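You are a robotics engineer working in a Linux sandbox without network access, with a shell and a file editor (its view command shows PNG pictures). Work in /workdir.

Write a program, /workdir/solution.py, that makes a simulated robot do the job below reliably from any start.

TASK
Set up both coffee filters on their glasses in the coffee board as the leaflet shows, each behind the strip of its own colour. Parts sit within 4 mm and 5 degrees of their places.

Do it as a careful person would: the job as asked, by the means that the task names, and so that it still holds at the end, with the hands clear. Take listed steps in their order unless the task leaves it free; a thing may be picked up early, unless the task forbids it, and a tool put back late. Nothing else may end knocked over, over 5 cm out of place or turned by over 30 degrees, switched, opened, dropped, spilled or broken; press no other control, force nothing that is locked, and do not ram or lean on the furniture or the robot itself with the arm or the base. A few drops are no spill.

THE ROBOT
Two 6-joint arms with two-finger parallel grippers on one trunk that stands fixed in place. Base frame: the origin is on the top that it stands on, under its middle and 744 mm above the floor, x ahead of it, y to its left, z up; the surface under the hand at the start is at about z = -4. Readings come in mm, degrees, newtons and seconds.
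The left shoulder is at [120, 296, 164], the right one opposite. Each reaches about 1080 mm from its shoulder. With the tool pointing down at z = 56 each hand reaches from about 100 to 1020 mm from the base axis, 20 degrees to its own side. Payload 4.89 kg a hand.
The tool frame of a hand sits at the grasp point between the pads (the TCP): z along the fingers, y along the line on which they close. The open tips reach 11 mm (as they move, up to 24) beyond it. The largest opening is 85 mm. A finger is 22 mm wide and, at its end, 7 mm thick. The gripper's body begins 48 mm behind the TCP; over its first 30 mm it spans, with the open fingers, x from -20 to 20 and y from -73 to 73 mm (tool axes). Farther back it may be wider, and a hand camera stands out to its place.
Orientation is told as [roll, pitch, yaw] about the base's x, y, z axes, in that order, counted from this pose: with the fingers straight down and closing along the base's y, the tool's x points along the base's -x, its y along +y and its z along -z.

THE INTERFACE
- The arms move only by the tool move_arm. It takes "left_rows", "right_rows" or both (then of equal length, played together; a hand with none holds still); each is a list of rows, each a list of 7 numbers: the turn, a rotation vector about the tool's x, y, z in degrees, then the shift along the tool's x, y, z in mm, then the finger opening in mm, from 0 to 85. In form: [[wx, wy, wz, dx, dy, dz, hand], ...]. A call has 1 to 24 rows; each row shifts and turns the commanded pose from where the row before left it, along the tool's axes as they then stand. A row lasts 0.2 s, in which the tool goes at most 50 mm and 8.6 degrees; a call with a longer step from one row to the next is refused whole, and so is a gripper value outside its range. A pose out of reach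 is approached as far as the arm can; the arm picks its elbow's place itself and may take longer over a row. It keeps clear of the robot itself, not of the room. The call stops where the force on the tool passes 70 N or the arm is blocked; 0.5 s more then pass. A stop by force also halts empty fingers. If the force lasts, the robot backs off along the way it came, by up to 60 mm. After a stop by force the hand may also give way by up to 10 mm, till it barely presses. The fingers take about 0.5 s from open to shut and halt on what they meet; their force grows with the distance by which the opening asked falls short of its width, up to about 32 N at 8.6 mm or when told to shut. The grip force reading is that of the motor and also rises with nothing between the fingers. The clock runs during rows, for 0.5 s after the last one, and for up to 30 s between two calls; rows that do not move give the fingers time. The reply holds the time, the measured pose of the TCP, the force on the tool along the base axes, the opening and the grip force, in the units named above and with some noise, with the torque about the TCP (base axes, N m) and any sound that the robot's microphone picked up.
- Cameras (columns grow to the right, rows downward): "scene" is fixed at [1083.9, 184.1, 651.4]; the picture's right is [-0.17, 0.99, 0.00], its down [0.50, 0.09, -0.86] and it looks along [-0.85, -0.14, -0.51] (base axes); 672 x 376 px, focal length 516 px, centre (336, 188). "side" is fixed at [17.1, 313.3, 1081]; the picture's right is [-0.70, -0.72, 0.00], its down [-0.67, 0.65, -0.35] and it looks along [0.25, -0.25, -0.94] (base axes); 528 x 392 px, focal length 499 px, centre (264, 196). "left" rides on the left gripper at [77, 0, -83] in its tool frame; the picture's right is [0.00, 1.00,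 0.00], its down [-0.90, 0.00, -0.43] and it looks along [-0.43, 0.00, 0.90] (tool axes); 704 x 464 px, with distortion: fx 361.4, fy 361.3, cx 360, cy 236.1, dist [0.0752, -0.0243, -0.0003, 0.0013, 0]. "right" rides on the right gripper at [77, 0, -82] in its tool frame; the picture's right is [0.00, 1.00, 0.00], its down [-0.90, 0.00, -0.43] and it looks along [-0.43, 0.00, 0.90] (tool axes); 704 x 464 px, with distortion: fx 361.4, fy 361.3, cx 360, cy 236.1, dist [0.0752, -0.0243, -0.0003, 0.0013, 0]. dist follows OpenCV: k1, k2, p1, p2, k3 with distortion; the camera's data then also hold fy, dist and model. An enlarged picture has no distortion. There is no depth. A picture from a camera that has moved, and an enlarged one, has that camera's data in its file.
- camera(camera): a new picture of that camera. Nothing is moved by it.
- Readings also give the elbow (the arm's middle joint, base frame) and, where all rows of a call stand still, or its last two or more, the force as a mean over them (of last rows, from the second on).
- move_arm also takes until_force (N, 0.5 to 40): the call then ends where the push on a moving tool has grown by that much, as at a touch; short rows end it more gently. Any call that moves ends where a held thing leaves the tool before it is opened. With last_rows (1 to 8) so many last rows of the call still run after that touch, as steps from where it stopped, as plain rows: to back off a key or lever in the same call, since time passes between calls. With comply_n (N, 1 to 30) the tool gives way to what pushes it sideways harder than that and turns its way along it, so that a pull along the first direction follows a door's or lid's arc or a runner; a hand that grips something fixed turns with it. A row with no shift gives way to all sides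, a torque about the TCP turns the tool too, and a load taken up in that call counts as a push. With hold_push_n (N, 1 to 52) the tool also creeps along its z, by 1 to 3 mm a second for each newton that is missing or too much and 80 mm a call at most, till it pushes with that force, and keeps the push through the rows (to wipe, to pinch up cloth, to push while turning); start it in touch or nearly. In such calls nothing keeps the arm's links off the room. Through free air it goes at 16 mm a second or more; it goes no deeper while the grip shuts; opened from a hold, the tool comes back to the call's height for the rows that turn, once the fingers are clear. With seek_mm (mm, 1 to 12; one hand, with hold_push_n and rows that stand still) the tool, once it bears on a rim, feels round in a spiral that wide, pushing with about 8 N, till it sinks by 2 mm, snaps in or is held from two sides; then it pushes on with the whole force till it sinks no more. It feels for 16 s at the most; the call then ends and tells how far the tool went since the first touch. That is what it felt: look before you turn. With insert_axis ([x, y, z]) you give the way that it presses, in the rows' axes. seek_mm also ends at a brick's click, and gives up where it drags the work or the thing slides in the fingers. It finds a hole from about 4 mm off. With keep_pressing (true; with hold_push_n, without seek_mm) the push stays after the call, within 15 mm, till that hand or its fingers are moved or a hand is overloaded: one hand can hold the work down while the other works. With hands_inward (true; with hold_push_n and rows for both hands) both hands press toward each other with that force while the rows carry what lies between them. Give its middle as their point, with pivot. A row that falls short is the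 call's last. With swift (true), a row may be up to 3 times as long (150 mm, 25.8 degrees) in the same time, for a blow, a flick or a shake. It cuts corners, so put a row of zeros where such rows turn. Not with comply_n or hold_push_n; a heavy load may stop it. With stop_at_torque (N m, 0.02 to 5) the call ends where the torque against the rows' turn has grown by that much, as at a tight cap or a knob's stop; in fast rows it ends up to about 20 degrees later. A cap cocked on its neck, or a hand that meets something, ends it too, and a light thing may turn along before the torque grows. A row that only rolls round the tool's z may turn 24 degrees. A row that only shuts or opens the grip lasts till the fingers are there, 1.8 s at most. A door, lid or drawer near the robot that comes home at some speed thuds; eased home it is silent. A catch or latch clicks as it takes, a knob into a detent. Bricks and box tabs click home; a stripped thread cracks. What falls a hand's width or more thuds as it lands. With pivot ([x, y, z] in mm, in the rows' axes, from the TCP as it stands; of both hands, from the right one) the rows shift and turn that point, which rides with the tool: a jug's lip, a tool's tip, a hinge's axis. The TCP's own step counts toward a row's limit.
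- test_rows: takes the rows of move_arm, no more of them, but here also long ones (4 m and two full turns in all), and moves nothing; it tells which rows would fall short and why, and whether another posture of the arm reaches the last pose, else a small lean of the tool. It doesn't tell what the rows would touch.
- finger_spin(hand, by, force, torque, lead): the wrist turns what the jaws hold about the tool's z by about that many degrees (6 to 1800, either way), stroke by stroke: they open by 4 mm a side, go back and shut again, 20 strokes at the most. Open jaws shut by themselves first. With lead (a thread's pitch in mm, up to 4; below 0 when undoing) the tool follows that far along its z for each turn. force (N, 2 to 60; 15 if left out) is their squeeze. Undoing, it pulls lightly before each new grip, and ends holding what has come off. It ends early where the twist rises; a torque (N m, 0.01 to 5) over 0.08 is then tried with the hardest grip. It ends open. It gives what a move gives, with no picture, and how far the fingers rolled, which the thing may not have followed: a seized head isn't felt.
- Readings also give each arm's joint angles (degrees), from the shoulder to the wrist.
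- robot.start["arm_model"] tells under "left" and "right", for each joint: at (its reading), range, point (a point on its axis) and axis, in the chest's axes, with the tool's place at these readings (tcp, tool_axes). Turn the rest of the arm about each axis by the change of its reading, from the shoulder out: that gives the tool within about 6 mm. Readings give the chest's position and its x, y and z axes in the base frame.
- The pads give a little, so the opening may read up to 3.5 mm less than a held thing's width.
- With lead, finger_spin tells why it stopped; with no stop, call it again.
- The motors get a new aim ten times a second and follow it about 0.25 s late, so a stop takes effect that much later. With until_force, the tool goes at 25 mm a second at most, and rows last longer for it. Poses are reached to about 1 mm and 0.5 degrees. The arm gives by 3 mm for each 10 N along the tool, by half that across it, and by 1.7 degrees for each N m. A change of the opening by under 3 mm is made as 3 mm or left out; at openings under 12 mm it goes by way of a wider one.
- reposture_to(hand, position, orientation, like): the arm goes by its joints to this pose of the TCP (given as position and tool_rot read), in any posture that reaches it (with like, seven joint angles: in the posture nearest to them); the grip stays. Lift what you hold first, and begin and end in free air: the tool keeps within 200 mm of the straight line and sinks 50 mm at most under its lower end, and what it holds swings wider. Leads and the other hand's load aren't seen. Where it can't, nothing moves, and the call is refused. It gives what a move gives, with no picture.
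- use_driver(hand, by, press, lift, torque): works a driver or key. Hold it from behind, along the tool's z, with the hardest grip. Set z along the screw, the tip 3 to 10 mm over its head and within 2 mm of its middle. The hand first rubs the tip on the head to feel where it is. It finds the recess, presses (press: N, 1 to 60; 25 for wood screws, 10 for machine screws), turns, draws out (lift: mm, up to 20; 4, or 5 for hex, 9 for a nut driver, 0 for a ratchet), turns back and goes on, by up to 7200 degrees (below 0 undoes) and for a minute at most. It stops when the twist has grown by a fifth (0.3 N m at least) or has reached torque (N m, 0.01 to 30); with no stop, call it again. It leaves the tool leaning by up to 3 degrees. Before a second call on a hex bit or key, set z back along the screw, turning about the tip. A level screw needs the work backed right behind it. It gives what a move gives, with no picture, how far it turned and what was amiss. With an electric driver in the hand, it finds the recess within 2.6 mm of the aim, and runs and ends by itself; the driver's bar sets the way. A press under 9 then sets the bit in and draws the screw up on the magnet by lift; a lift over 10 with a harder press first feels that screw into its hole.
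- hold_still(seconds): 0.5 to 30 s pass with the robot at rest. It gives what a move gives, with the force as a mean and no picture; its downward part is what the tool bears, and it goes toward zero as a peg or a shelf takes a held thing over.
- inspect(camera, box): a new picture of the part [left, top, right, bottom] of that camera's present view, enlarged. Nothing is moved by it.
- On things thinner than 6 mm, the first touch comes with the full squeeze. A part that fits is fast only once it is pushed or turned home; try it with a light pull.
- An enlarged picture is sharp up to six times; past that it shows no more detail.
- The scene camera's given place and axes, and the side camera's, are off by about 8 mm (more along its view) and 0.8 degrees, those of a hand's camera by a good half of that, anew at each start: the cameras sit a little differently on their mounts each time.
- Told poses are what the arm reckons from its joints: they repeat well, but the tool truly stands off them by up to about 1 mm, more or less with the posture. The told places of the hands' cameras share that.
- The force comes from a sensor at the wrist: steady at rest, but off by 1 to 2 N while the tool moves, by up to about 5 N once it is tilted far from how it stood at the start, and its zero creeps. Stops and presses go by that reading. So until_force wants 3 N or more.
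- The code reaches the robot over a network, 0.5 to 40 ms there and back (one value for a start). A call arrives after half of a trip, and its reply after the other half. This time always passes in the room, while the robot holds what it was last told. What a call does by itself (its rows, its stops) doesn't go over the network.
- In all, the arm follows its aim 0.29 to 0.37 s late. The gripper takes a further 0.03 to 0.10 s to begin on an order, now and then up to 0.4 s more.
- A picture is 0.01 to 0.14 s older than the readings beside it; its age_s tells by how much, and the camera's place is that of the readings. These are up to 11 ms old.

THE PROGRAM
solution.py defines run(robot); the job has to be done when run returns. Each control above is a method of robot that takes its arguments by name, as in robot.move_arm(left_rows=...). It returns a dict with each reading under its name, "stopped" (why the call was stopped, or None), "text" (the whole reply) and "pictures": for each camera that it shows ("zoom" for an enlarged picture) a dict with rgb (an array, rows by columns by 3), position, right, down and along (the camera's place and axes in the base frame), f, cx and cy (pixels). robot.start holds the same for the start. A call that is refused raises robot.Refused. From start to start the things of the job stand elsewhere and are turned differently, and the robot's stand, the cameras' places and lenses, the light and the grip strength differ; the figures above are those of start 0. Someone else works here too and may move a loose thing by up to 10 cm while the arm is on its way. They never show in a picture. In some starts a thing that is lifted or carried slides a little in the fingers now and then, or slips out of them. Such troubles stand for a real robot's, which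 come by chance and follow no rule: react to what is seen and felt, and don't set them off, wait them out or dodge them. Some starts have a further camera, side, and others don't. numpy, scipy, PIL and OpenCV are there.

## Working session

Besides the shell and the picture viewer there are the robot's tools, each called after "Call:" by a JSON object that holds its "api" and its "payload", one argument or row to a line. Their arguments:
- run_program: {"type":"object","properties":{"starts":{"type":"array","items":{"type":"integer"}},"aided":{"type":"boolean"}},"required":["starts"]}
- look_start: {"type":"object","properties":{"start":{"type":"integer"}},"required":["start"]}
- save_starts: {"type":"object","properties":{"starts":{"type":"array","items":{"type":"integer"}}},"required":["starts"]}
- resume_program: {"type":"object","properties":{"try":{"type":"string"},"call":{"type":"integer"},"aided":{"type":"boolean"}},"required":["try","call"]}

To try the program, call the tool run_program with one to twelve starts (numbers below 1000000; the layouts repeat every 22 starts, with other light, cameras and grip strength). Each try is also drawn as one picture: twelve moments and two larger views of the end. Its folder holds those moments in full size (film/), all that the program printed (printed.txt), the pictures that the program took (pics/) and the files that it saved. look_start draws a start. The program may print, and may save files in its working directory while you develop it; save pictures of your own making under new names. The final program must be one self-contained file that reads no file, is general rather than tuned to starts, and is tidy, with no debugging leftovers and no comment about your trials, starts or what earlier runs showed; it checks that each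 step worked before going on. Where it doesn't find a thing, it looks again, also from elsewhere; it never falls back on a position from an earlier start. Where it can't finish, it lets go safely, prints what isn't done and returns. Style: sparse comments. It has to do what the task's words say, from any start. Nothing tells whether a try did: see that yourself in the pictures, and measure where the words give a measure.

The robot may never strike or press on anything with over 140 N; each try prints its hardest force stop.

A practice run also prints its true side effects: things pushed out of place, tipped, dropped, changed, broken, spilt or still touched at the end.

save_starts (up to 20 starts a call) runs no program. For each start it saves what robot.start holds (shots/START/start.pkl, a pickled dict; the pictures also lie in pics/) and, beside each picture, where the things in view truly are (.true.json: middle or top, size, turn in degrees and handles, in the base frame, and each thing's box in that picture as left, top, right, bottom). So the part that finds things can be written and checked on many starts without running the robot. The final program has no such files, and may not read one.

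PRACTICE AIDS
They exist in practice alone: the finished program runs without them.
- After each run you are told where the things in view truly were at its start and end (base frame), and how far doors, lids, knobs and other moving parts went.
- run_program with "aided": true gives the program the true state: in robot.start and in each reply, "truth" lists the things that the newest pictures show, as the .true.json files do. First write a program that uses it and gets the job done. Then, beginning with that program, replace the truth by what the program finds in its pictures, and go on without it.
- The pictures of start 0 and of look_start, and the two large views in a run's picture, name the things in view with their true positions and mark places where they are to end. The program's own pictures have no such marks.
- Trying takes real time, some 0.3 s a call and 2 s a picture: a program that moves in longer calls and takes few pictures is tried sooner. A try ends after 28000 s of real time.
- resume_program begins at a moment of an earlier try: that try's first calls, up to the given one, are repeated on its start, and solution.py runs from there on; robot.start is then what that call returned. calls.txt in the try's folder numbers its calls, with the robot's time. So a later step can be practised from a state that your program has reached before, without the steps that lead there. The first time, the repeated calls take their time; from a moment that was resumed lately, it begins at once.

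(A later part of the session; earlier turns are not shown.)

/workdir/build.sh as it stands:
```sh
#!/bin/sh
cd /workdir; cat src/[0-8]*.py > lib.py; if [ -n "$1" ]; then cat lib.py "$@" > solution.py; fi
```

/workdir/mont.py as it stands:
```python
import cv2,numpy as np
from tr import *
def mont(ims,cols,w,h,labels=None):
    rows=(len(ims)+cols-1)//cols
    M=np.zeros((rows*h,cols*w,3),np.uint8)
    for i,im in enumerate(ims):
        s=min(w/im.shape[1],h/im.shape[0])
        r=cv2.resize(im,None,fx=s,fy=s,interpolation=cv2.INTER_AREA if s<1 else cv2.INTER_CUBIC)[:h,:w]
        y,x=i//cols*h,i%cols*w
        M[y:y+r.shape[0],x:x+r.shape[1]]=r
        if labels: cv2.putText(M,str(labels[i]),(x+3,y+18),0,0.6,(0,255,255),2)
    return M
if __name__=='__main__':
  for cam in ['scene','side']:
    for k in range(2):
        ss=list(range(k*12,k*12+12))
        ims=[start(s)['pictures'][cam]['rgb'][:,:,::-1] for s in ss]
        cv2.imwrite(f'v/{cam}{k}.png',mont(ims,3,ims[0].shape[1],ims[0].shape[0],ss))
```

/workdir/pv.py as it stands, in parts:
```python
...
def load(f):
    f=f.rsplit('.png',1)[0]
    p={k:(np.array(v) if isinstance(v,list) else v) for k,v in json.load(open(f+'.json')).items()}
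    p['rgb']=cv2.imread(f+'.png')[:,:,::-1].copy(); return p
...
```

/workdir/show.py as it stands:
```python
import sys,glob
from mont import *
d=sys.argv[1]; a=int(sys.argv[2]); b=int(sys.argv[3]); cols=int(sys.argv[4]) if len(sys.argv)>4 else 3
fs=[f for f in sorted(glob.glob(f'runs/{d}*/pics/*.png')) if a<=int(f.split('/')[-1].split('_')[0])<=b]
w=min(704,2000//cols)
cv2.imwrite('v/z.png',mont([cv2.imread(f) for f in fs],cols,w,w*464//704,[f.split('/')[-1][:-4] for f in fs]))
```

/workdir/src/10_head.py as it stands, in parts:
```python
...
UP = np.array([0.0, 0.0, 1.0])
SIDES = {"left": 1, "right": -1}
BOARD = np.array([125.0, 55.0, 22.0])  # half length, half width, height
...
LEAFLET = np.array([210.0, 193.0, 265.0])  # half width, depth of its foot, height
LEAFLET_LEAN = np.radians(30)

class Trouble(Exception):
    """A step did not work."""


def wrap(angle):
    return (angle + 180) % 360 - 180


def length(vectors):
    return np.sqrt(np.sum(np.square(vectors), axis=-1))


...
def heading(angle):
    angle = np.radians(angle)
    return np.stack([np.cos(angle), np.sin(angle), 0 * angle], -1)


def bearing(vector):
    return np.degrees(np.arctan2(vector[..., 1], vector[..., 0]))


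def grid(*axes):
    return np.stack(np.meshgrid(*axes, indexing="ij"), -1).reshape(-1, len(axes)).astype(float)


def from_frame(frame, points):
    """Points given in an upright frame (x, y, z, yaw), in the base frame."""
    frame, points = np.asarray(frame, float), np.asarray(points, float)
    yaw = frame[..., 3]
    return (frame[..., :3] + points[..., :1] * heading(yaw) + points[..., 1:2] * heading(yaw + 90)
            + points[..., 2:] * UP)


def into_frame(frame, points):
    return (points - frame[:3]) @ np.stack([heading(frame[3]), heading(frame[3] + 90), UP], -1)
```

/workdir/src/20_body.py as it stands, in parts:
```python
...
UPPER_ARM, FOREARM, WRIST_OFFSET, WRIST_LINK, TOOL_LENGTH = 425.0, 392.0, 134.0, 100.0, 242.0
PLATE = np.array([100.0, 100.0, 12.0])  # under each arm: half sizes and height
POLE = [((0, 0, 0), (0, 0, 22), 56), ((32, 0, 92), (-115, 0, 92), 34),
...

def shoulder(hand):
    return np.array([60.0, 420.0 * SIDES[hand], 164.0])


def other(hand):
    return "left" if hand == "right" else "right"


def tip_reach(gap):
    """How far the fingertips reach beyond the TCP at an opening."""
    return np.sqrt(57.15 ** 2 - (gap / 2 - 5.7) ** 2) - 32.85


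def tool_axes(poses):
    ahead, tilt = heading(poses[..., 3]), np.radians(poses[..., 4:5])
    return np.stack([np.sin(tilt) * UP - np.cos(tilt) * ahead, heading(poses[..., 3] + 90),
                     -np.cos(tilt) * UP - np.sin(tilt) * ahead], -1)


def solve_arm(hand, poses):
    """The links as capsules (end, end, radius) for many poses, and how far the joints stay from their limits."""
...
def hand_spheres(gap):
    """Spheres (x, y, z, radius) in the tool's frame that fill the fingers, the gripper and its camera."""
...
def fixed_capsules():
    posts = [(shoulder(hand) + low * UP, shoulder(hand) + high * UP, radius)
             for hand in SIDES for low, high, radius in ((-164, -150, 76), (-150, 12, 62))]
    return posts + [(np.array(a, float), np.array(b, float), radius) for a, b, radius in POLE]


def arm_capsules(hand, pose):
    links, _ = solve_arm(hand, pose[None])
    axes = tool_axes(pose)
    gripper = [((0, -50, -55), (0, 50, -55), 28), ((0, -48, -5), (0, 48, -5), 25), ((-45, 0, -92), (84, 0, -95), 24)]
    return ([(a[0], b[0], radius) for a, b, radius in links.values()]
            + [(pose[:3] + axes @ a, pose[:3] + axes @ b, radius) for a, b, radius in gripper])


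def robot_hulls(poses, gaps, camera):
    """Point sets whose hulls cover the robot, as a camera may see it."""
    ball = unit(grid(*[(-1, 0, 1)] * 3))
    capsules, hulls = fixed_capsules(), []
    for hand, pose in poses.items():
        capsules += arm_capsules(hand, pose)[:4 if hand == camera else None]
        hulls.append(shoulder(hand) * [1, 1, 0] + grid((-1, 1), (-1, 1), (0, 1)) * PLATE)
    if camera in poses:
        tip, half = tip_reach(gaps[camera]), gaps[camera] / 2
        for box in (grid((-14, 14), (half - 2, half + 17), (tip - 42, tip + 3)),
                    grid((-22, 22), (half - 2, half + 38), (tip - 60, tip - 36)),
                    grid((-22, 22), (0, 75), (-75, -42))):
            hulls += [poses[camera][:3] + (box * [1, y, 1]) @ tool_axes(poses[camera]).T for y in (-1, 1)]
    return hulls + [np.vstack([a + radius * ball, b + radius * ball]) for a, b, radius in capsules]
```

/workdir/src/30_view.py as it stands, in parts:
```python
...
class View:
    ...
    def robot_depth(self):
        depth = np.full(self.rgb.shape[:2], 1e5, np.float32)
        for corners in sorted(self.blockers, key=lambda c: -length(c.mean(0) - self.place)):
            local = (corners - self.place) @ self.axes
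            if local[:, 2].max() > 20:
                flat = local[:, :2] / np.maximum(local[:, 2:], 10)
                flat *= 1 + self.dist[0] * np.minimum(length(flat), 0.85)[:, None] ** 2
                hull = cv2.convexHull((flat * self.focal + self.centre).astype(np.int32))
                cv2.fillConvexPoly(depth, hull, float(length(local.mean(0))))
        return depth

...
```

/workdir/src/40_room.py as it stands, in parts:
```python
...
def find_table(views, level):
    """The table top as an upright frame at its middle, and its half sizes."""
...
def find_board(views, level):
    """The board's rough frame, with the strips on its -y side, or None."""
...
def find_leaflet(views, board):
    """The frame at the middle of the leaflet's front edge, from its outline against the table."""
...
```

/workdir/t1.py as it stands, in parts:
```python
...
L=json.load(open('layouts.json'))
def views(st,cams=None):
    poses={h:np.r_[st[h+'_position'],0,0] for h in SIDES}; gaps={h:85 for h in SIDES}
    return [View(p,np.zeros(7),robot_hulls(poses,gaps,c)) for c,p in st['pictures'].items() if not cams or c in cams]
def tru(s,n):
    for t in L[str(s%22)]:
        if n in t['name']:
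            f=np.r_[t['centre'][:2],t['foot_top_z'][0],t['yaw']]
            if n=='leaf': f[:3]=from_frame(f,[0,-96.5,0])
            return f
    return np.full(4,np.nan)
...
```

View /workdir/v/a.png

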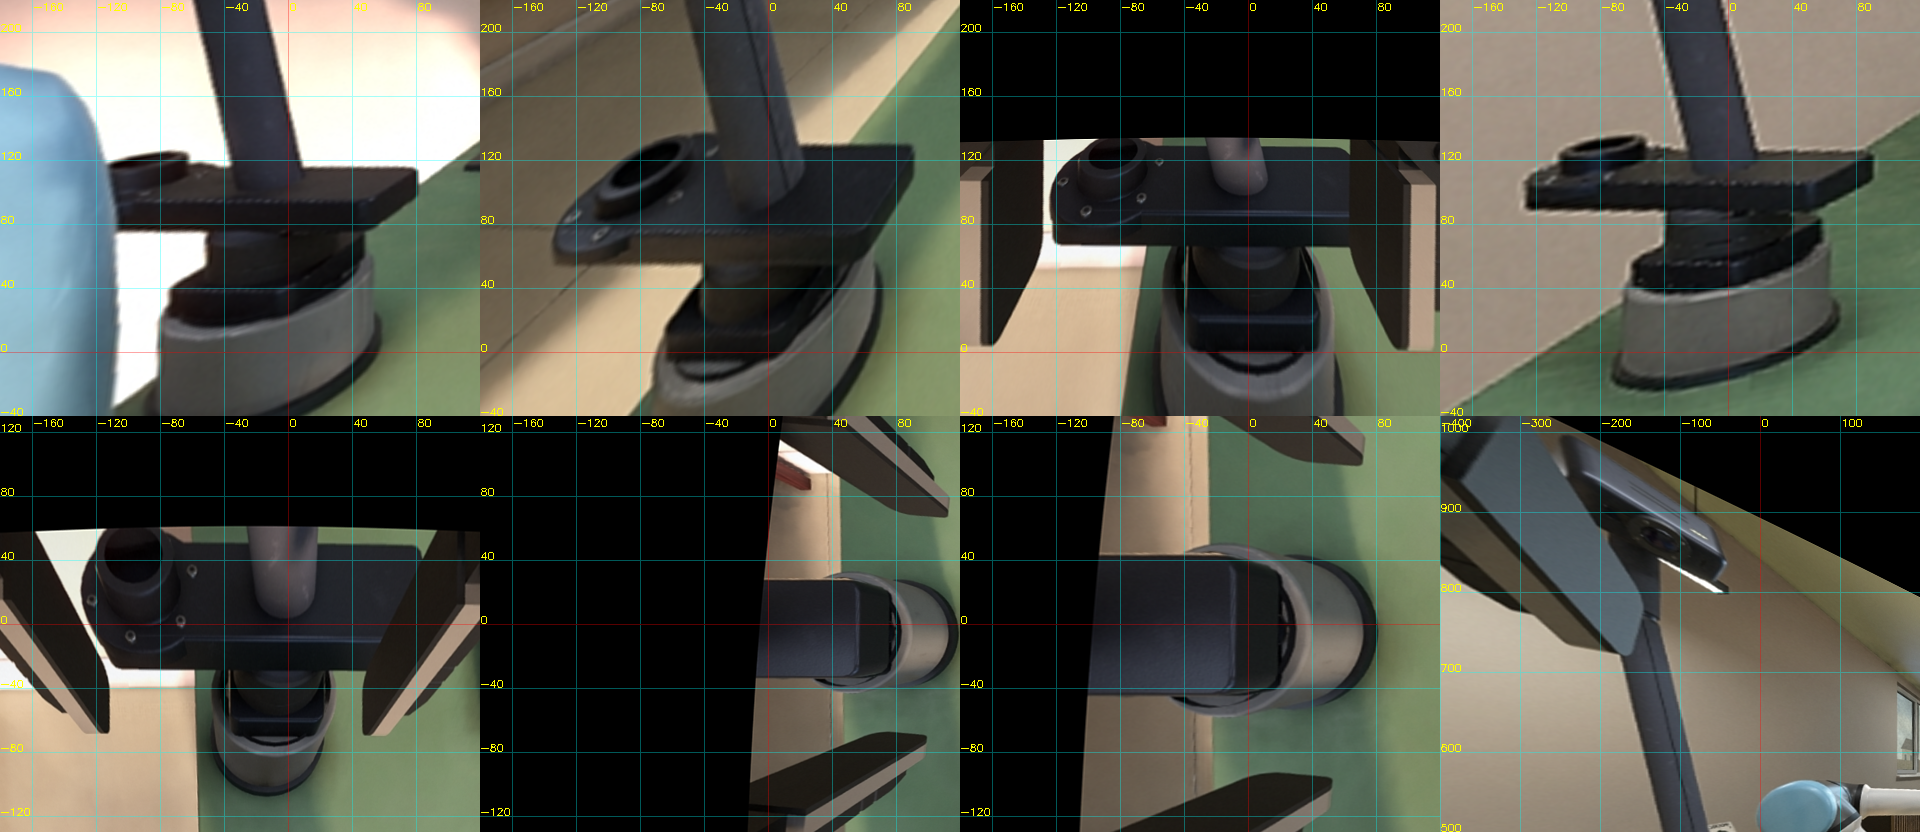

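```bash
cd /workdir; python3 show.py 008 1 200 5; ls runs/008_start15/pics/*.png | wc -l; cat e2.py | head -60
```

```text
46
def tip(g): return 24.3-57.15+np.sqrt(57.15**2-(g/2-5.7)**2)
def run(robot):
    x=X(robot); T=robot.start['truth']
    by={}
    for t in sorted(T,key=lambda t:t['centre'][1]): by[t['name']]=t
    B=by['coffee board']; b=np.array(B['centre']); z0=B['foot_top_z'][0]; y=np.radians(B['yaw'])
    hole=b[:2]-65*np.array([np.cos(y),np.sin(y)])
    x.go('right',[400,-250,400])
    x.go('right',[330,-300,400],orient(90))
    x.go('right',[330,-280,350],orient(90,-64.5))
    x.go('left',[330,200,300])
    h='left'
    def tr(n): print('   TRUTH',[(t['centre'],t['tilt'],t['foot_top_z']) for t in x.truth if t['name']==n])
    for name,w,op,tz,seat,H in (('coffee glass',58,85,48,10,75),('gold filter plate',80,85,4,77,21),('silver filter chamber',55,80,32,87,55),('silver filter press',12,40,20,100,32),('silver filter lid',16,40,15,138,27)):
        c=by[name]['centre']; dz=tz+tip(w)
        R=orient(90) if c[0]<200 else orient(0)
        x.go(h,[c[0],c[1],260],R,gap=op)
        x.go(h,[c[0],c[1],z0+H+30],R,hold=2)
        x.go(h,[c[0],c[1],z0+H+25],R,hold=2)
        x.cam(h)
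        x.go(h,[c[0],c[1],z0+dz],R,step=10,until_force=6)
        x.go(h,gap=max(0,w-10),hold=3)
        x.cam(h); tr(name)
        x.go(h,[c[0],c[1],260],R)
        x.go(h,[330,0,245-H/2+dz],orient(90))
        p=x.cam('right'); x.zoom('right',p,[330,0,245],45); tr(name)
        x.go(h,[hole[0]+60,hole[1],z0+seat+dz+70],orient(0))
        x.cam(h)
        x.go(h,[*hole,z0+seat+dz+60],orient(0),hold=2)
        x.go(h,[*hole,z0+seat+dz+(50 if 'press' in name else 25)],orient(0),hold=2)
        x.cam(h); tr(name)
        o=x.go(h,[*hole,z0+seat+dz-12],orient(0),step=3,until_force=5)
        print('   foot height',o[h+'_position'][2]-dz-z0)
        x.cam(h); tr(name)
        x.go(h,gap=min(85,w+8),hold=3)
        x.go(h,[*hole,260],orient(0),step=20)
        x.cam(h); tr(name)
    p=x.cam('scene'); x.zoom('scene',p,[*hole,90],100)
```

View /workdir/v/z.png

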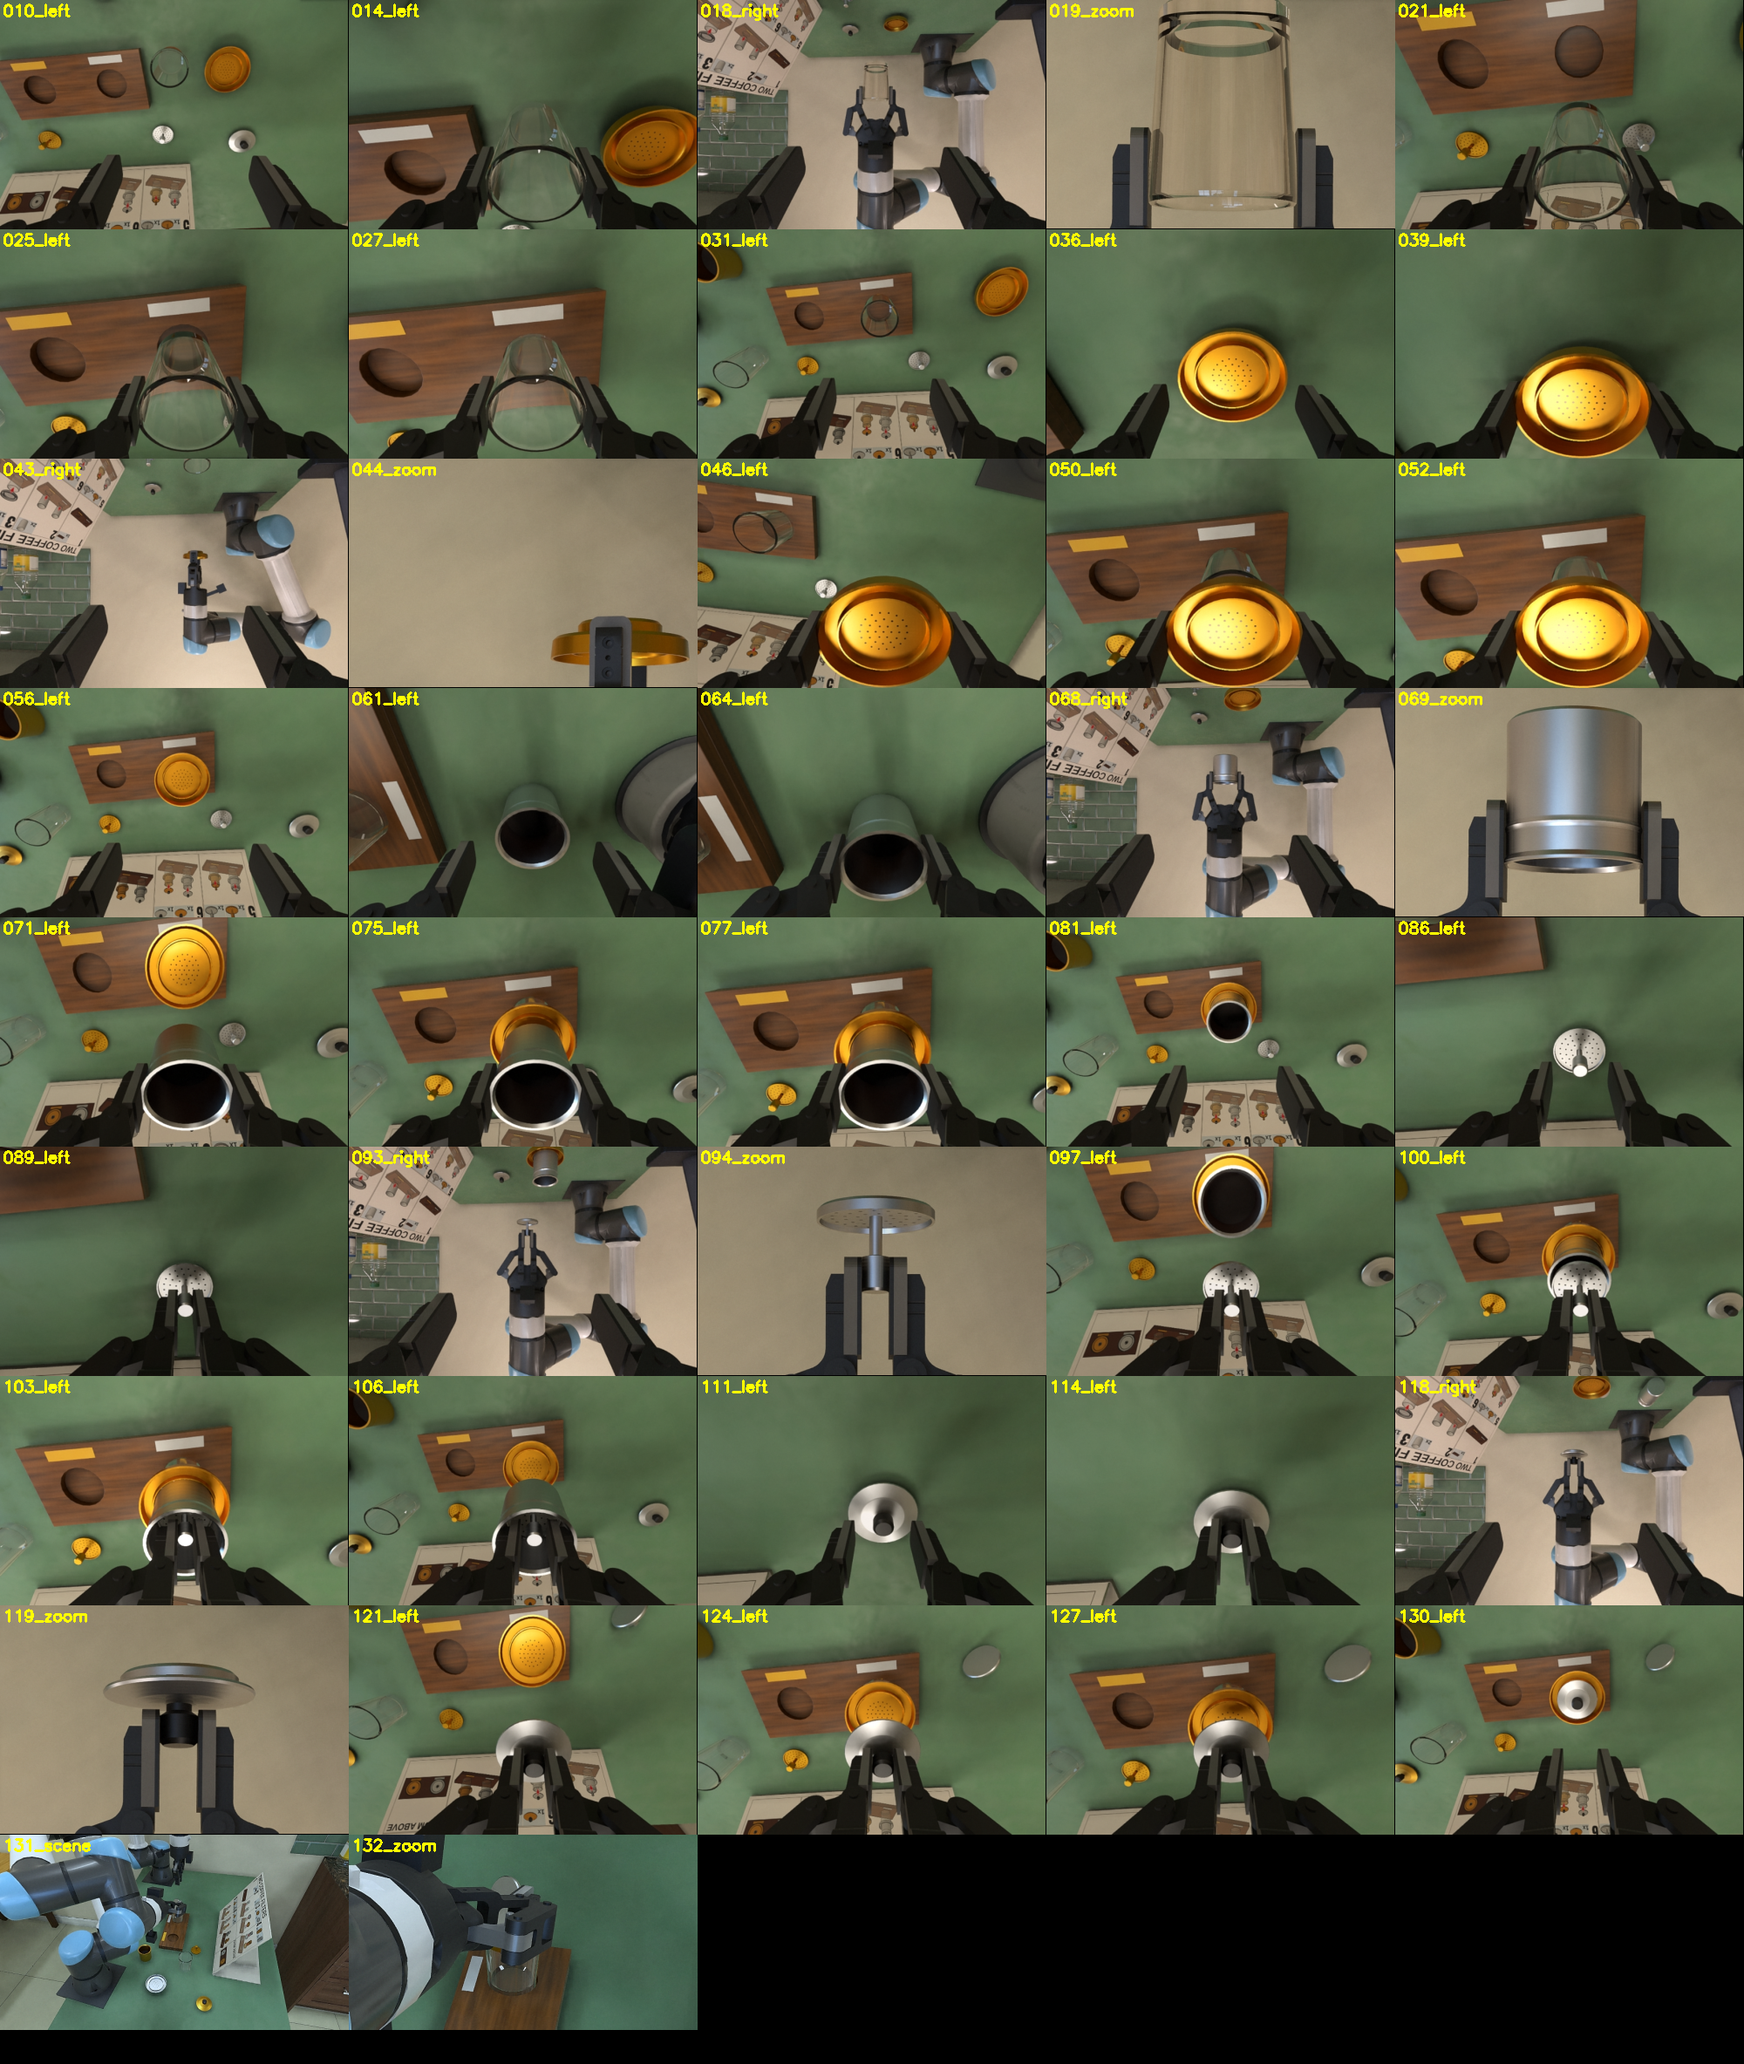

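```bash
cd /workdir; python3 - <<'E'
import re
s=open('src/10_head.py').read()
s=s.replace('''class Trouble(Exception):''','''@dataclass(frozen=True)
class Kind:
    name: str
    radius: float
    height: float
    width: float  # between the pads
    grip: float  # height of the fingertips over the part's foot
    opening: float  # of the fingers on the way in
    release: float  # and on the way out
    seat: float  # height of the foot over the table in the finished filter
    entry: float  # how far it sinks into the part below


GLASS = Kind("glass", 29.0, 75.0, 57.2, 48.0, 85.0, 72.0, 12.0, 10.0)
PLATE = Kind("plate", 40.0, 21.0, 79.6, 4.0, 85.0, 85.0, 78.0, 9.0)
CHAMBER = Kind("chamber", 27.5, 55.0, 53.6, 32.0, 80.0, 68.0, 90.0, 9.0)
PRESS = Kind("press", 23.0, 32.0, 11.5, 24.0, 40.0, 15.5, 108.0, 37.0)
LID = Kind("lid", 29.5, 27.0, 16.0, 15.0, 40.0, 30.0, 140.0, 5.0)
KINDS = (GLASS, PLATE, CHAMBER, PRESS, LID)  # in the leaflet's order


@dataclass(eq=False)
class Part:
    kind: Kind
    foot: np.ndarray
    colour: str = ""
    axis: np.ndarray = field(default_factory=UP.copy)


class Trouble(Exception):''')
open('src/10_head.py','w').write(s)
s=open('src/20_body.py').read()
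s=s.replace(s[s.index('PLATE = np'):s.index('\n\ndef shoulder')],'''FOOTPLATE = np.array([100.0, 100.0, 12.0])  # under each arm: half sizes and height
POLE_FOOT = np.array([0.0, 0.0, 62.0, 55.0])  # x, y, top, radius
POLE_BRACKET = np.array([-26.0, 0.0, 86.0, 0.0]), np.array([91.0, 30.0, 22.0])  # frame, half sizes
POLE = [((-8, 0, 100), (-150, 0, 750), 23), ((-140, -50, 885), (-140, 50, 885), 110)]
''')
s=s.replace('* PLATE)','* FOOTPLATE)')
s=s.replace('''    capsules, hulls = fixed_capsules(), []
''','''    capsules = fixed_capsules()
    ring = POLE_FOOT[3] * heading(np.arange(0.0, 360, 30))
    hulls = [np.vstack([ring, ring + POLE_FOOT[2] * UP]), POLE_BRACKET[0][:3] + grid(*[(-1, 1)] * 3) * POLE_BRACKET[1]]
''')
open('src/20_body.py','w').write(s)
s=open('src/30_view.py').read()
s=s.replace("if local[:, 2].max() > 20:","if local[:, 2].max() > 20 and not ((local.min(0) < 0) & (local.max(0) > 0)).all():")
open('src/30_view.py','w').write(s)
E
cat > src/60_space.py <<'E'


# ---------------------------------------------------------------- keeping clear

def to_capsules(points, capsules):
    a, b, radii = (np.array(column, float) for column in zip(*capsules))
    along = b - a
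    squares = np.sum(along * along, 1)
    reach = points @ along.T - np.sum(a * along, 1)
    t = np.clip(reach / squares, 0, 1)
    to_ends = np.sum(points * points, -1)[..., None] - 2 * points @ a.T + np.sum(a * a, 1)
    return (np.sqrt(np.maximum(to_ends - 2 * t * reach + t * t * squares, 0)) - radii).min(-1)


def to_box(points, frame, half):
    beyond = abs(into_frame(frame, points)) - half
    return length(np.maximum(beyond, 0)) + np.minimum(beyond.max(-1), 0)


def to_posts(points, posts):
    """Distance to upright cylinders (x, y, top, radius)."""
    x, y, top, radius = np.array(posts).T
    out = np.hypot(points[..., :1] - x, points[..., 1:2] - y) - radius
    over = points[..., 2:] - top
    return (np.hypot(np.maximum(out, 0), np.maximum(over, 0)) + np.minimum(np.maximum(out, over), 0)).min(-1)


def part_spheres(part):
    """Spheres on the outline of a part, in the frame that the part is given in."""
    kind, turn = part.kind, Rotation.align_vectors([part.axis], [UP])[0]
    ring = (kind.radius - 3) * heading(np.arange(0.0, 360, 45))
    heights = (4,) if kind in (PRESS, LID) else np.linspace(4, kind.height - 4, 3)
    centres = part.foot + turn.apply(np.vstack([ring + height * UP for height in heights]))
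    return np.c_[centres, np.full(len(centres), 4.0)]


def arm_spheres(hand, poses, gap, load=None):
    """Centres (pose, sphere, xyz), radii and names of the spheres that fill an arm; its links; its joints' slack."""
    links, slack = solve_arm(hand, poses)
    centres, radii, names = [], [], []
    for name, (a, b, radius) in links.items():
        count = 9 if name.endswith("arm") else 4
        centres.append(np.linspace(a, b, count, axis=1))
        radii += [radius] * count
        names += [name.split()[0]] * count
    spheres = hand_spheres(gap) if load is None else np.vstack([hand_spheres(gap), part_spheres(load)])
    centres.append(poses[:, None, :3] + spheres[:, :3] @ tool_axes(poses).transpose(0, 2, 1))
    names += ["gripper" if radius > 11 else "finger" for radius in spheres[:, 3]]
    return np.concatenate(centres, 1), np.r_[radii, spheres[:, 3]], np.array(names), links, slack


def travel(a, b):
    return length((b - a) * [1, 1, 1, 1.5, 4])


def unwound(hand, poses):
    """The same poses with the yaw counted the way round that the wrist can turn."""
    poses = np.array(poses, float)
    outward = bearing(poses[..., :3] - TOOL_LENGTH * tool_axes(poses)[..., 2] - shoulder(hand)) + 20 * SIDES[hand]
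    poses[..., 3] = outward + wrap(poses[..., 3] - outward)
    return poses


class Space:
    """What is known of the room, and how an arm gets through it."""

    def __init__(self):
        self.level = 0.0
        self.walls, self.parts = [], []
        self.table = self.table_half = self.board = self.leaflet = None
        self.unknown_height = LEAFLET[2] + 20  # of whatever has not been seen yet
        self.random = np.random.default_rng(0)

    def set_walls(self):
        """The table's end on the reader's left stands against a wall; till the board tells which, both may."""
        ends = [(heading(self.table[3] + 90 * k), self.table_half[k % 2]) for k in range(4)]
        if self.board is None:
            ends = sorted(ends, key=lambda end: -end[1])[:2]
        else:
            ends = [min(ends, key=lambda end: end[0] @ heading(self.board[3]))]
        self.walls = [(normal, normal @ self.table[:3] + half) for normal, half in ends]

    def on_table(self, points):
        """How far points lie inside the table's edges."""
        return (self.table_half - abs(into_frame(self.table, points)[..., :2])).min(-1)

    def to_leaflet(self, points):
        middle = np.r_[from_frame(self.leaflet, LEAFLET * [0, 0.5, 0.5]), self.leaflet[3]]
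        before = into_frame(self.leaflet, points) @ [0, -np.cos(LEAFLET_LEAN), np.sin(LEAFLET_LEAN)]
        return np.maximum(to_box(points, middle, LEAFLET * [1, 0.5, 0.5]), before)

    def to_things(self, points, skip=()):
        """Distance to all that stands on the table, less the margin that each thing is given."""
        posts = [POLE_FOOT + [0, 0, 4, 4]]
        for part in self.parts:
            if part not in skip:
                spheres = part_spheres(part)
                middle = spheres[:, :2].mean(0)
                top = max(spheres[:, 2].max() + 4, part.foot[2] + part.kind.height * part.axis[2])
                posts.append(np.r_[middle, top + 3, length(spheres[:, :2] - middle).max() + 6])
        room = [to_posts(points, posts), to_box(points, *POLE_BRACKET) - 6]
        room += [to_box(points, np.r_[shoulder(hand)[:2], 0, 0], FOOTPLATE) - 2 for hand in SIDES]
        if self.board is not None and "board" not in skip:
            room.append(to_box(points, self.board, BOARD) - 3)
        if self.leaflet is not None:
            room.append(self.to_leaflet(points) - 10)
        return np.min(room, 0)

    def clearance(self, hand, poses, gap, load=None, idle=None, skip=()):
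        """For each pose, the room that is left beyond the margins. idle is the pose of the other hand."""
        poses = np.atleast_2d(poses)
        if len(poses) > 200:
            return np.concatenate([self.clearance(hand, poses[i:i + 200], gap, load, idle, skip)
                                   for i in range(0, len(poses), 200)])
        centres, radii, names, links, slack = arm_spheres(hand, poses, gap, load)
        fingers, tool = names == "finger", np.isin(names, ("finger", "gripper"))
        outer = tool | (names == "wrist")
        room = np.full(centres.shape[:2], 1e3)

        def keep(which, distance):
            room[:, which] = np.minimum(room[:, which], distance)

        for normal, offset in self.walls:
            keep(slice(None), offset - centres @ normal - 20)
        keep(outer, self.to_things(centres[:, outer], skip))
        low = outer & ~fingers if "table" in skip else outer
        keep(low, centres[:, low, 2] - self.level - self.unknown_height - 4)
        margins = np.where(fingers, 8.0, 22.0)
        capsules = fixed_capsules()
        keep(outer, to_capsules(centres[:, outer], capsules) - margins[outer])
        capsules = capsules[-len(POLE):] + ([] if idle is None else arm_capsules(other(hand), idle))
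        keep(slice(None), to_capsules(centres, capsules) - margins)
        for name, which in (("shoulder", outer), ("upper arm", outer), ("forearm", tool)):
            a, b, radius = links[name]
            along, offsets = (b - a)[:, None], centres[:, which] - a[:, None]
            t = np.clip(np.sum(offsets * along, -1) / np.sum(along * along, -1), 0, 1)
            keep(which, length(offsets - t[..., None] * along) - radius - margins[which])
        return np.minimum((room - radii).min(1), 3 * slack)

    def route(self, hand, start, goal, gap, load=None, idle=None, skip=()):
        """Poses between which straight moves lead from start to goal."""
        start, goal = unwound(hand, [start, goal])
        at_ends = self.clearance(hand, [start, goal], gap, load, idle, skip) - 1.5
        for wanted, slope in ((14.0, 0.1), (3.0, 0.01)):
            def free(a, b):
                poses = np.linspace(a, b, int(travel(a, b) / 12) + 2)
                for some in (poses[len(poses) // 8::max(1, len(poses) // 4)], poses):
                    need = np.minimum(at_ends[0] + slope * travel(some, start), at_ends[1] + slope * travel(some, goal))
                    if (self.clearance(hand, some, gap, load, idle, skip) < np.minimum(need, wanted)).any():
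                        return False
                return True

            path = self.plain_route(start, goal, free) or self.grown_route(hand, start, goal, free)
            if path:
                return path
        raise Trouble(f"the {hand} arm finds no clear way")

    @staticmethod
    def plain_route(start, goal, free):
        """Straight, or up, across and down."""
        if free(start, goal):
            return [start, goal]
        for rise in (0, 25, 55, 90, 140, 200):
            a, b = start.copy(), goal.copy()
            a[2] = b[2] = max(start[2], goal[2]) + rise
            if free(a, b) and free(start, a) and free(b, goal):
                return [start, a, b, goal]
        return None

    def grown_route(self, hand, start, goal, free):
        """Grows a random tree from each end till they meet, then cuts the corners."""
        trees = [[[start]], [[goal]]]

        def grow(tree, aim, limit):
            branch = tree[int(travel(np.array([b[-1] for b in tree]), aim).argmin())]
            tip = branch[-1] + (aim - branch[-1]) * min(1.0, limit / (travel(branch[-1], aim) + 1e-6))
            if not free(branch[-1], tip):
                return None
            tree.append(branch + [tip])
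            return tree[-1]

        for k in range(700):
            if k % 4 < 2:
                near = trees[k % 2][self.random.integers(len(trees[k % 2]))][-1]
                aim = near + self.random.normal([0, 0, 40, 0, 0], [50, 50, 40, 15, 6]) * self.random.uniform(0.3, 2)
            else:
                out, swing, z, roll, tilt = self.random.uniform([200, -140, 150, -140, -40], [700, 140, 600, 140, 40])
                aim = np.r_[shoulder(hand)[:2] + out * heading(swing)[:2], z, swing + roll, tilt]
            branch = grow(trees[k % 2], aim, 150)
            link = branch and grow(trees[1 - k % 2], branch[-1], np.inf)
            if link:
                path = branch + link[-2::-1]
                path = path[::-1] if k % 2 else path
                short = [0]
                while short[-1] < len(path) - 1:
                    short.append(next((j for j in range(len(path) - 1, short[-1] + 1, -1)
                                       if free(path[short[-1]], path[j])), short[-1] + 1))
                return [path[j] for j in short]
        return None
E
cat > src/70_arms.py <<'E'


# ---------------------------------------------------------------- moving

class Arms:
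    """The robot's controls, in terms of poses."""

    def __init__(self, robot):
        self.robot, self.reading = robot, robot.start
        self.orders = {hand: min(85.0, self.gap(hand)) for hand in SIDES}

    def gap(self, hand):
        return float(self.reading[f"{hand}_finger_gap"])

    def frame(self, hand):
        turn = Rotation.from_euler("xyz", self.reading[f"{hand}_tool_rot"], degrees=True)
        return np.array(self.reading[f"{hand}_position"], float), turn.as_matrix() * [-1, 1, -1]

    def pose(self, hand):
        _, tilt, yaw = self.reading[f"{hand}_tool_rot"]
        return unwound(hand, np.r_[self.reading[f"{hand}_position"], yaw, tilt])

    def rows(self, hand, poses):
        place, axes = self.frame(hand)
        rows = []
        for pose in poses:
            turn = Rotation.from_matrix(axes.T @ tool_axes(pose)).as_rotvec(degrees=True)
            rows.append(np.r_[turn, (pose[:3] - place) @ axes, self.orders[hand]].tolist())
            place, axes = pose[:3], tool_axes(pose)
        return rows

    def play(self, hand, rows, **options):
        """Runs rows and tells why they were stopped, if they were."""
        self.reading = self.robot.move_arm(**{f"{hand}_rows": rows}, **options)
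        return self.reading["stopped"]

    def reaches(self, hand, path):
        """Asks the controller whether it can follow a path that begins at the present pose."""
        path = np.array(path)
        marks = np.linspace(0, len(path) - 1, 24 // (len(path) - 1) * (len(path) - 1) + 1)[1:]
        poses = np.stack([np.interp(marks, np.arange(len(path)), column) for column in path.T], -1)
        return "fall short" not in self.robot.test_rows(**{f"{hand}_rows": self.rows(hand, poses)})["text"]

    def follow(self, hand, path, step=40.0):
        """Moves along a path, easing in and out of each leg."""
        calls = [[]]
        for a, b in zip(path, path[1:]):
            steps = max(length(b[:3] - a[:3]) / step, length(b[3:] - a[3:]) / 7.2)
            pieces = int(np.ceil(steps / 21))
            for piece in range(pieces):
                count = int(np.ceil(steps / pieces)) + (2 if steps > 0.4 else 0)
                speeds = np.minimum(1, np.minimum(np.arange(count), np.arange(count)[::-1]) / 2 + 0.25)
                leg = list(a + (b - a) * ((piece + np.cumsum(speeds) / speeds.sum()) / pieces)[:, None])
                if len(calls[-1]) + count > 24:
                    calls.append([])
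                calls[-1] += leg
        for poses in filter(None, calls):
            if self.play(hand, self.rows(hand, poses)):
                raise Trouble(f"the {hand} arm was stopped: {self.reading['stopped']}")

    def settle(self, hand, pose):
        """Takes out what is left of the error after a move."""
        for _ in range(3):
            row = self.rows(hand, [pose])[0]
            if length(row[:3]) < 0.25 and length(row[3:6]) < 0.3:
                break
            self.follow(hand, [self.pose(hand), unwound(hand, pose)])

    def feel(self, hand, pose, force=4.0, step=4.0):
        """Moves slowly toward a pose; tells whether a touch ended the move."""
        while True:
            here = self.pose(hand)
            count = int(length(pose[:3] - here[:3]) / step) + 1
            poses = np.linspace(here, unwound(hand, pose), count + 1)[1:25]
            if self.play(hand, self.rows(hand, poses), until_force=force):
                return True
            if count <= 24:
                return False

    def fingers(self, hand, gap):
        if gap != self.orders[hand]:
            self.orders[hand] = float(gap)
            self.play(hand, [[0.0] * 6 + [self.orders[hand]]] * 3)
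        return self.gap(hand)
E
cat > src/75_grasp.py <<'E'


# ---------------------------------------------------------------- choosing poses

def raised(poses, height):
    return poses + np.multiply.outer(height, [0, 0, 1, 0, 0])


def placing(in_tool, point, turns):
    """The poses, one for each (yaw, tilt), that bring a point of the tool's frame to a point of the room."""
    poses = np.zeros(np.shape(turns)[:-1] + (5,))
    poses[..., 3:] = turns
    poses[..., :3] = point - tool_axes(poses) @ in_tool
    return poses


def as_held(kind, tilt):
    """An upright part in the tool's frame, when it is gripped at this tilt."""
    axes = tool_axes(np.array([0, 0, 0, 0, tilt], float))
    lean = np.radians(abs(tilt))
    back = min(kind.height - kind.grip, 20.0) / 2
    pinch = max(kind.grip + back, 3 + back * np.cos(lean) + 11 * np.sin(lean) + (10 if kind is LID else 0))
    return Part(kind, (tip_reach(kind.width) - back) * UP - pinch * UP @ axes, axis=UP @ axes)


def hover_height(kind):
    return kind.height - kind.grip + 28


def pick_poses(part, load, turns):
    """(pose, stage) arrays from the hover down to the grip."""
    grips = placing(load.foot, part.foot, turns)
    return np.stack([raised(grips, share * hover_height(part.kind)) for share in (1, 0.6, 0.3, 0)], -2)


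def place_poses(seat, load, turns):
    """(pose, stage) arrays from the hover down to the seat."""
    homes = placing(load.foot, seat, turns)
    return np.stack([raised(homes, height) for height in (load.kind.entry + 30, load.kind.entry, 0)], -2)
E
./build.sh
cat > t3.py <<'E'
from t1 import *
WALL={0:(94,540),1:(100,555),2:(99,515),3:(77,606),4:(96,590),5:(86,635),6:(89,512),7:(87,582),8:(90,548),9:(77,630),10:(76,622),11:(-86,690),12:(99,678),13:(91,760),14:(101,580),15:(96,542),16:(89,520),17:(86,594),18:(34,966),19:(85,530),20:(75,600),21:(86,582)}
def world(k):
    S=Space(); S.unknown_height=0
    V=views(start(k)); S.table,S.table_half=find_table(V,-4)
    S.board=tru(k,'board'); S.leaflet=tru(k,'leaf')
    for t in L[str(k)]:
        n=t['name'].split(); kind={K.name:K for K in KINDS}.get(n[-1])
        if kind:
            f=np.r_[t['centre'][:2],t['foot_top_z'][0]]; S.level=f[2]
            if all(length(p.foot-f)>9 for p in S.parts): S.parts.append(Part(kind,f,n[0]))
    if np.isnan(S.board[0]): S.board=find_board(V,S.level)
    if np.isnan(S.leaflet[0]): S.leaflet=find_leaflet(V,S.board)
    S.walls=[(heading(WALL[k][0]),WALL[k][1])]
    return S
if __name__=='__main__':
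  for k in range(22):
    S=world(k); st=start(k)
    print('layout',k,[S.clearance(h,np.r_[st[h+'_position'],0,0],85,idle=np.r_[st[other(h)+'_position'],0,0]).round() for h in SIDES])
    for p in S.parts:
        res=[]
        for tilt in (0,10,-10,20,-20,30,-30,40,-40,50,-50):
          for h in SIDES:
            turns=grid(np.arange(-180,180,10),[tilt]); load=as_held(p.kind,tilt)
            P=pick_poses(p,load,turns); c=S.clearance(h,P.reshape(-1,5),p.kind.opening,skip=(p,'table')).reshape(len(P),-1).min(1)
            res.append((h[0],tilt,int(c.max()),int(turns[c.argmax(),0])))
          if tilt==0 and min(res,key=lambda r:length(p.foot-shoulder('left' if r[0]=='l' else 'right')))[2]>10: break
        else: print('  ',p.colour,p.kind.name,p.foot[:2],' '.join(f'{h}{t}:{c}@{y}' for h,t,c,y in res if c>-3))
E
time python3 t3.py
```

```text
layout 0 [array([-16.]), array([105.])]
   silver plate [ 242. -385.] l0:23@-130 l10:28@-40 l-10:28@140 l20:25@70 r20:12@40 l-20:25@-110 r-20:12@-140 l30:24@80 r30:15@-10 l-30:19@-110 r-30:14@-120 l40:14@70 r40:27@-30 l-40:11@-180 r-40:11@-110 l50:9@10 r50:18@-50
   silver lid [220. 442.] r0:-1@-180 r10:20@-40 r-10:20@150 l20:2@-20 r20:31@-50 l-20:2@160 r-20:39@160 l30:20@-40 r30:40@-20 l-30:20@140 r-30:40@160 l40:20@-40 r40:41@-20 l-40:19@120 r-40:30@160 l50:25@-30 r50:36@-30 l-50:6@110 r-50:6@110
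   gold plate [211. 177.] r0:49@-30 l10:0@-40 r10:49@-40 l-10:0@130 r-10:47@-150 l20:27@-50 r20:48@-40 l-20:27@120 r-20:34@130 l30:43@-50 r30:44@20 l-30:28@-160 r-30:28@-160 l40:35@20 r40:35@20 l-40:11@-160 r-40:11@-160 l50:18@-40 r50:18@-40
   gold press [102. 179.] r0:43@-180 r10:56@0 r-10:56@-180 r20:54@0 r-20:54@-180 l30:15@-80 r30:47@0 l-30:15@100 r-30:44@-40 l40:31@-80 r40:38@0 l-40:12@-180 r-40:35@-30 l50:22@-70 r50:22@-70 l-50:10@20 r-50:10@-150
   gold lid [ 224. -287.] l0:39@-90 l10:40@90 r10:24@50 l-10:40@-90 r-10:25@-140 l20:41@90 r20:39@80 l-20:41@-90 r-20:39@-100 l30:42@90 r30:36@70 l-30:40@-80 r-30:40@-80 l40:39@90 r40:33@60 l-40:30@-80 r-40:30@-80 l50:23@90 r50:23@40 l-50:6@-80 r-50:6@-80
layout 1 [array([-28.]), array([111.])]
   coffee glass [249. 225.] r0:71@-90 l10:14@60 r10:72@-90 l-10:14@-120 r-10:72@90 l20:42@50 r20:73@-90 l-20:42@-130 r-20:73@90 l30:51@-50 r30:74@-90 l-30:47@120 r-30:60@110 l40:57@-60 r40:62@-70 l-40:39@120 r-40:39@120 l50:51@-60 r50:51@-60 l-50:21@50 r-50:33@170
   silver plate [ 135. -275.] l0:23@-90 l10:15@-80 l-10:31@-90 l20:18@90 l-20:30@-90 r-20:0@-130 l30:28@80 r30:31@90 l-30:28@-100 r-30:31@-90 l40:21@70 r40:31@90 l-40:11@-100 r-40:11@-100 l50:18@70 r50:18@70
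   silver lid [241. 327.] r0:37@-70 l10:17@-40 r10:38@60 l-10:17@140 r-10:30@-140 l20:14@-50 r20:42@50 l-20:14@130 r-20:36@-140 l30:23@20 r30:35@30 l-30:7@-130 r-30:35@-150 l40:32@20 r40:24@10 l-40:0@120 r-40:10@-170 l50:31@20 r50:11@10 r-50:6@-170
   gold press [ 93. 215.] r0:59@-150 r10:67@-30 r-10:63@140 r20:61@-40 r-20:58@140 l30:0@-70 r30:52@-60 l-30:0@100 r-30:45@140 l40:53@-70 r40:42@-60 l-40:25@90 r-40:32@150 l50:35@-70 r50:30@-50 l-50:10@30 r-50:10@-20
layout 2 [array([-27.]), array([111.])]
   coffee glass [281. 137.] r0:40@50 l10:4@-50 r10:41@50 l-10:4@130 r-10:39@50 l20:29@-20 r20:41@50 l-20:21@90 r-20:40@-20 l30:33@10 r30:39@40 l-30:32@70 r-30:39@60 l40:29@-10 r40:35@170 l-40:37@60 r-40:37@60 l50:29@-170 r50:28@-100 l-50:30@30 r-50:24@-50
   silver lid [236. 422.] r0:10@-180 r10:31@-50 r-10:32@150 l20:13@-40 r20:46@-50 l-20:13@140 r-20:51@150 l30:28@-50 r30:49@-40 l-30:28@140 r-30:46@150 l40:32@-30 r40:40@-40 l-40:30@150 r-40:30@150 l50:29@-30 r50:31@-20 l-50:6@140 r-50:6@140
   gold plate [148. 150.] r0:49@-50 r10:49@130 r-10:49@-50 l20:2@-70 r20:48@120 l-20:2@110 r-20:48@-60 l30:33@-110 r30:40@120 l-30:29@80 r-30:33@-80 l40:26@-170 r40:25@80 l-40:11@10 r-40:11@-150 l50:18@-90 r50:18@-90
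   gold press [274. 302.] l0:7@-150 r0:62@-90 l10:29@40 r10:73@-60 l-10:34@-150 r-10:64@160 l20:33@20 r20:66@-30 l-20:16@-140 r-20:63@170 l30:35@10 r30:64@-10 l-30:23@150 r-30:58@-180 l40:43@-20 r40:58@0 l-40:2@150 r-40:35@-180 l50:40@-10 r50:40@-10 l-50:8@70 r-50:10@-180
layout 3 [array([-3.]), array([111.])]
   silver plate [ -45. -337.] l-10:4@-30 l-20:7@-40 r30:-1@160 r-30:13@-30 r40:13@150 r-40:11@-30 r50:14@150
   silver chamber [130. 218.] r0:77@70 l10:12@-60 r10:64@60 l-10:20@-180 r-10:68@110 l20:31@-60 r20:67@-50 l-20:27@-180 r-20:67@130 l30:59@-60 r30:66@-50 l-30:46@100 r-30:64@140 l40:65@-40 r40:65@-40 l-40:41@80 r-40:41@-170 l50:47@-50 r50:47@-50 l-50:18@80 r-50:18@-180
   silver press [ 204. -398.] l0:7@-140 l10:15@70 l-10:20@-140 l20:17@60 l-20:26@170 r-20:17@-160 l30:20@0 r30:15@40 l-30:20@-180 r-30:20@-180 l40:21@0 r40:21@0 l-40:21@-180 r-40:14@-180 l50:3@20 r50:34@-10 l-50:3@-160 r-50:3@-160
   silver lid [ 15. 120.] l0:-2@-180 l10:13@-60 l-10:9@30 l20:10@0 r20:28@30 l-20:10@-180 r-20:21@-160 l30:22@20 r30:42@100 l-30:19@-170 r-30:42@-70 l40:24@10 r40:37@120 l-40:23@-170 r-40:30@-60 l50:26@10 r50:26@10 l-50:6@-180 r-50:6@-180
   coffee glass [ 229. -285.] l0:57@-140 r0:2@-160 l10:46@50 r10:42@60 l-10:58@-140 r-10:48@-150 l20:57@40 r20:53@50 l-20:48@-150 r-20:46@-140 l30:42@30 r30:42@30 l-30:36@-90 r-30:36@-90 l40:29@30 r40:29@30 l-40:28@-90 r-40:28@-90 l50:20@90 r50:23@-40 l-50:19@-160 r-50:15@-50
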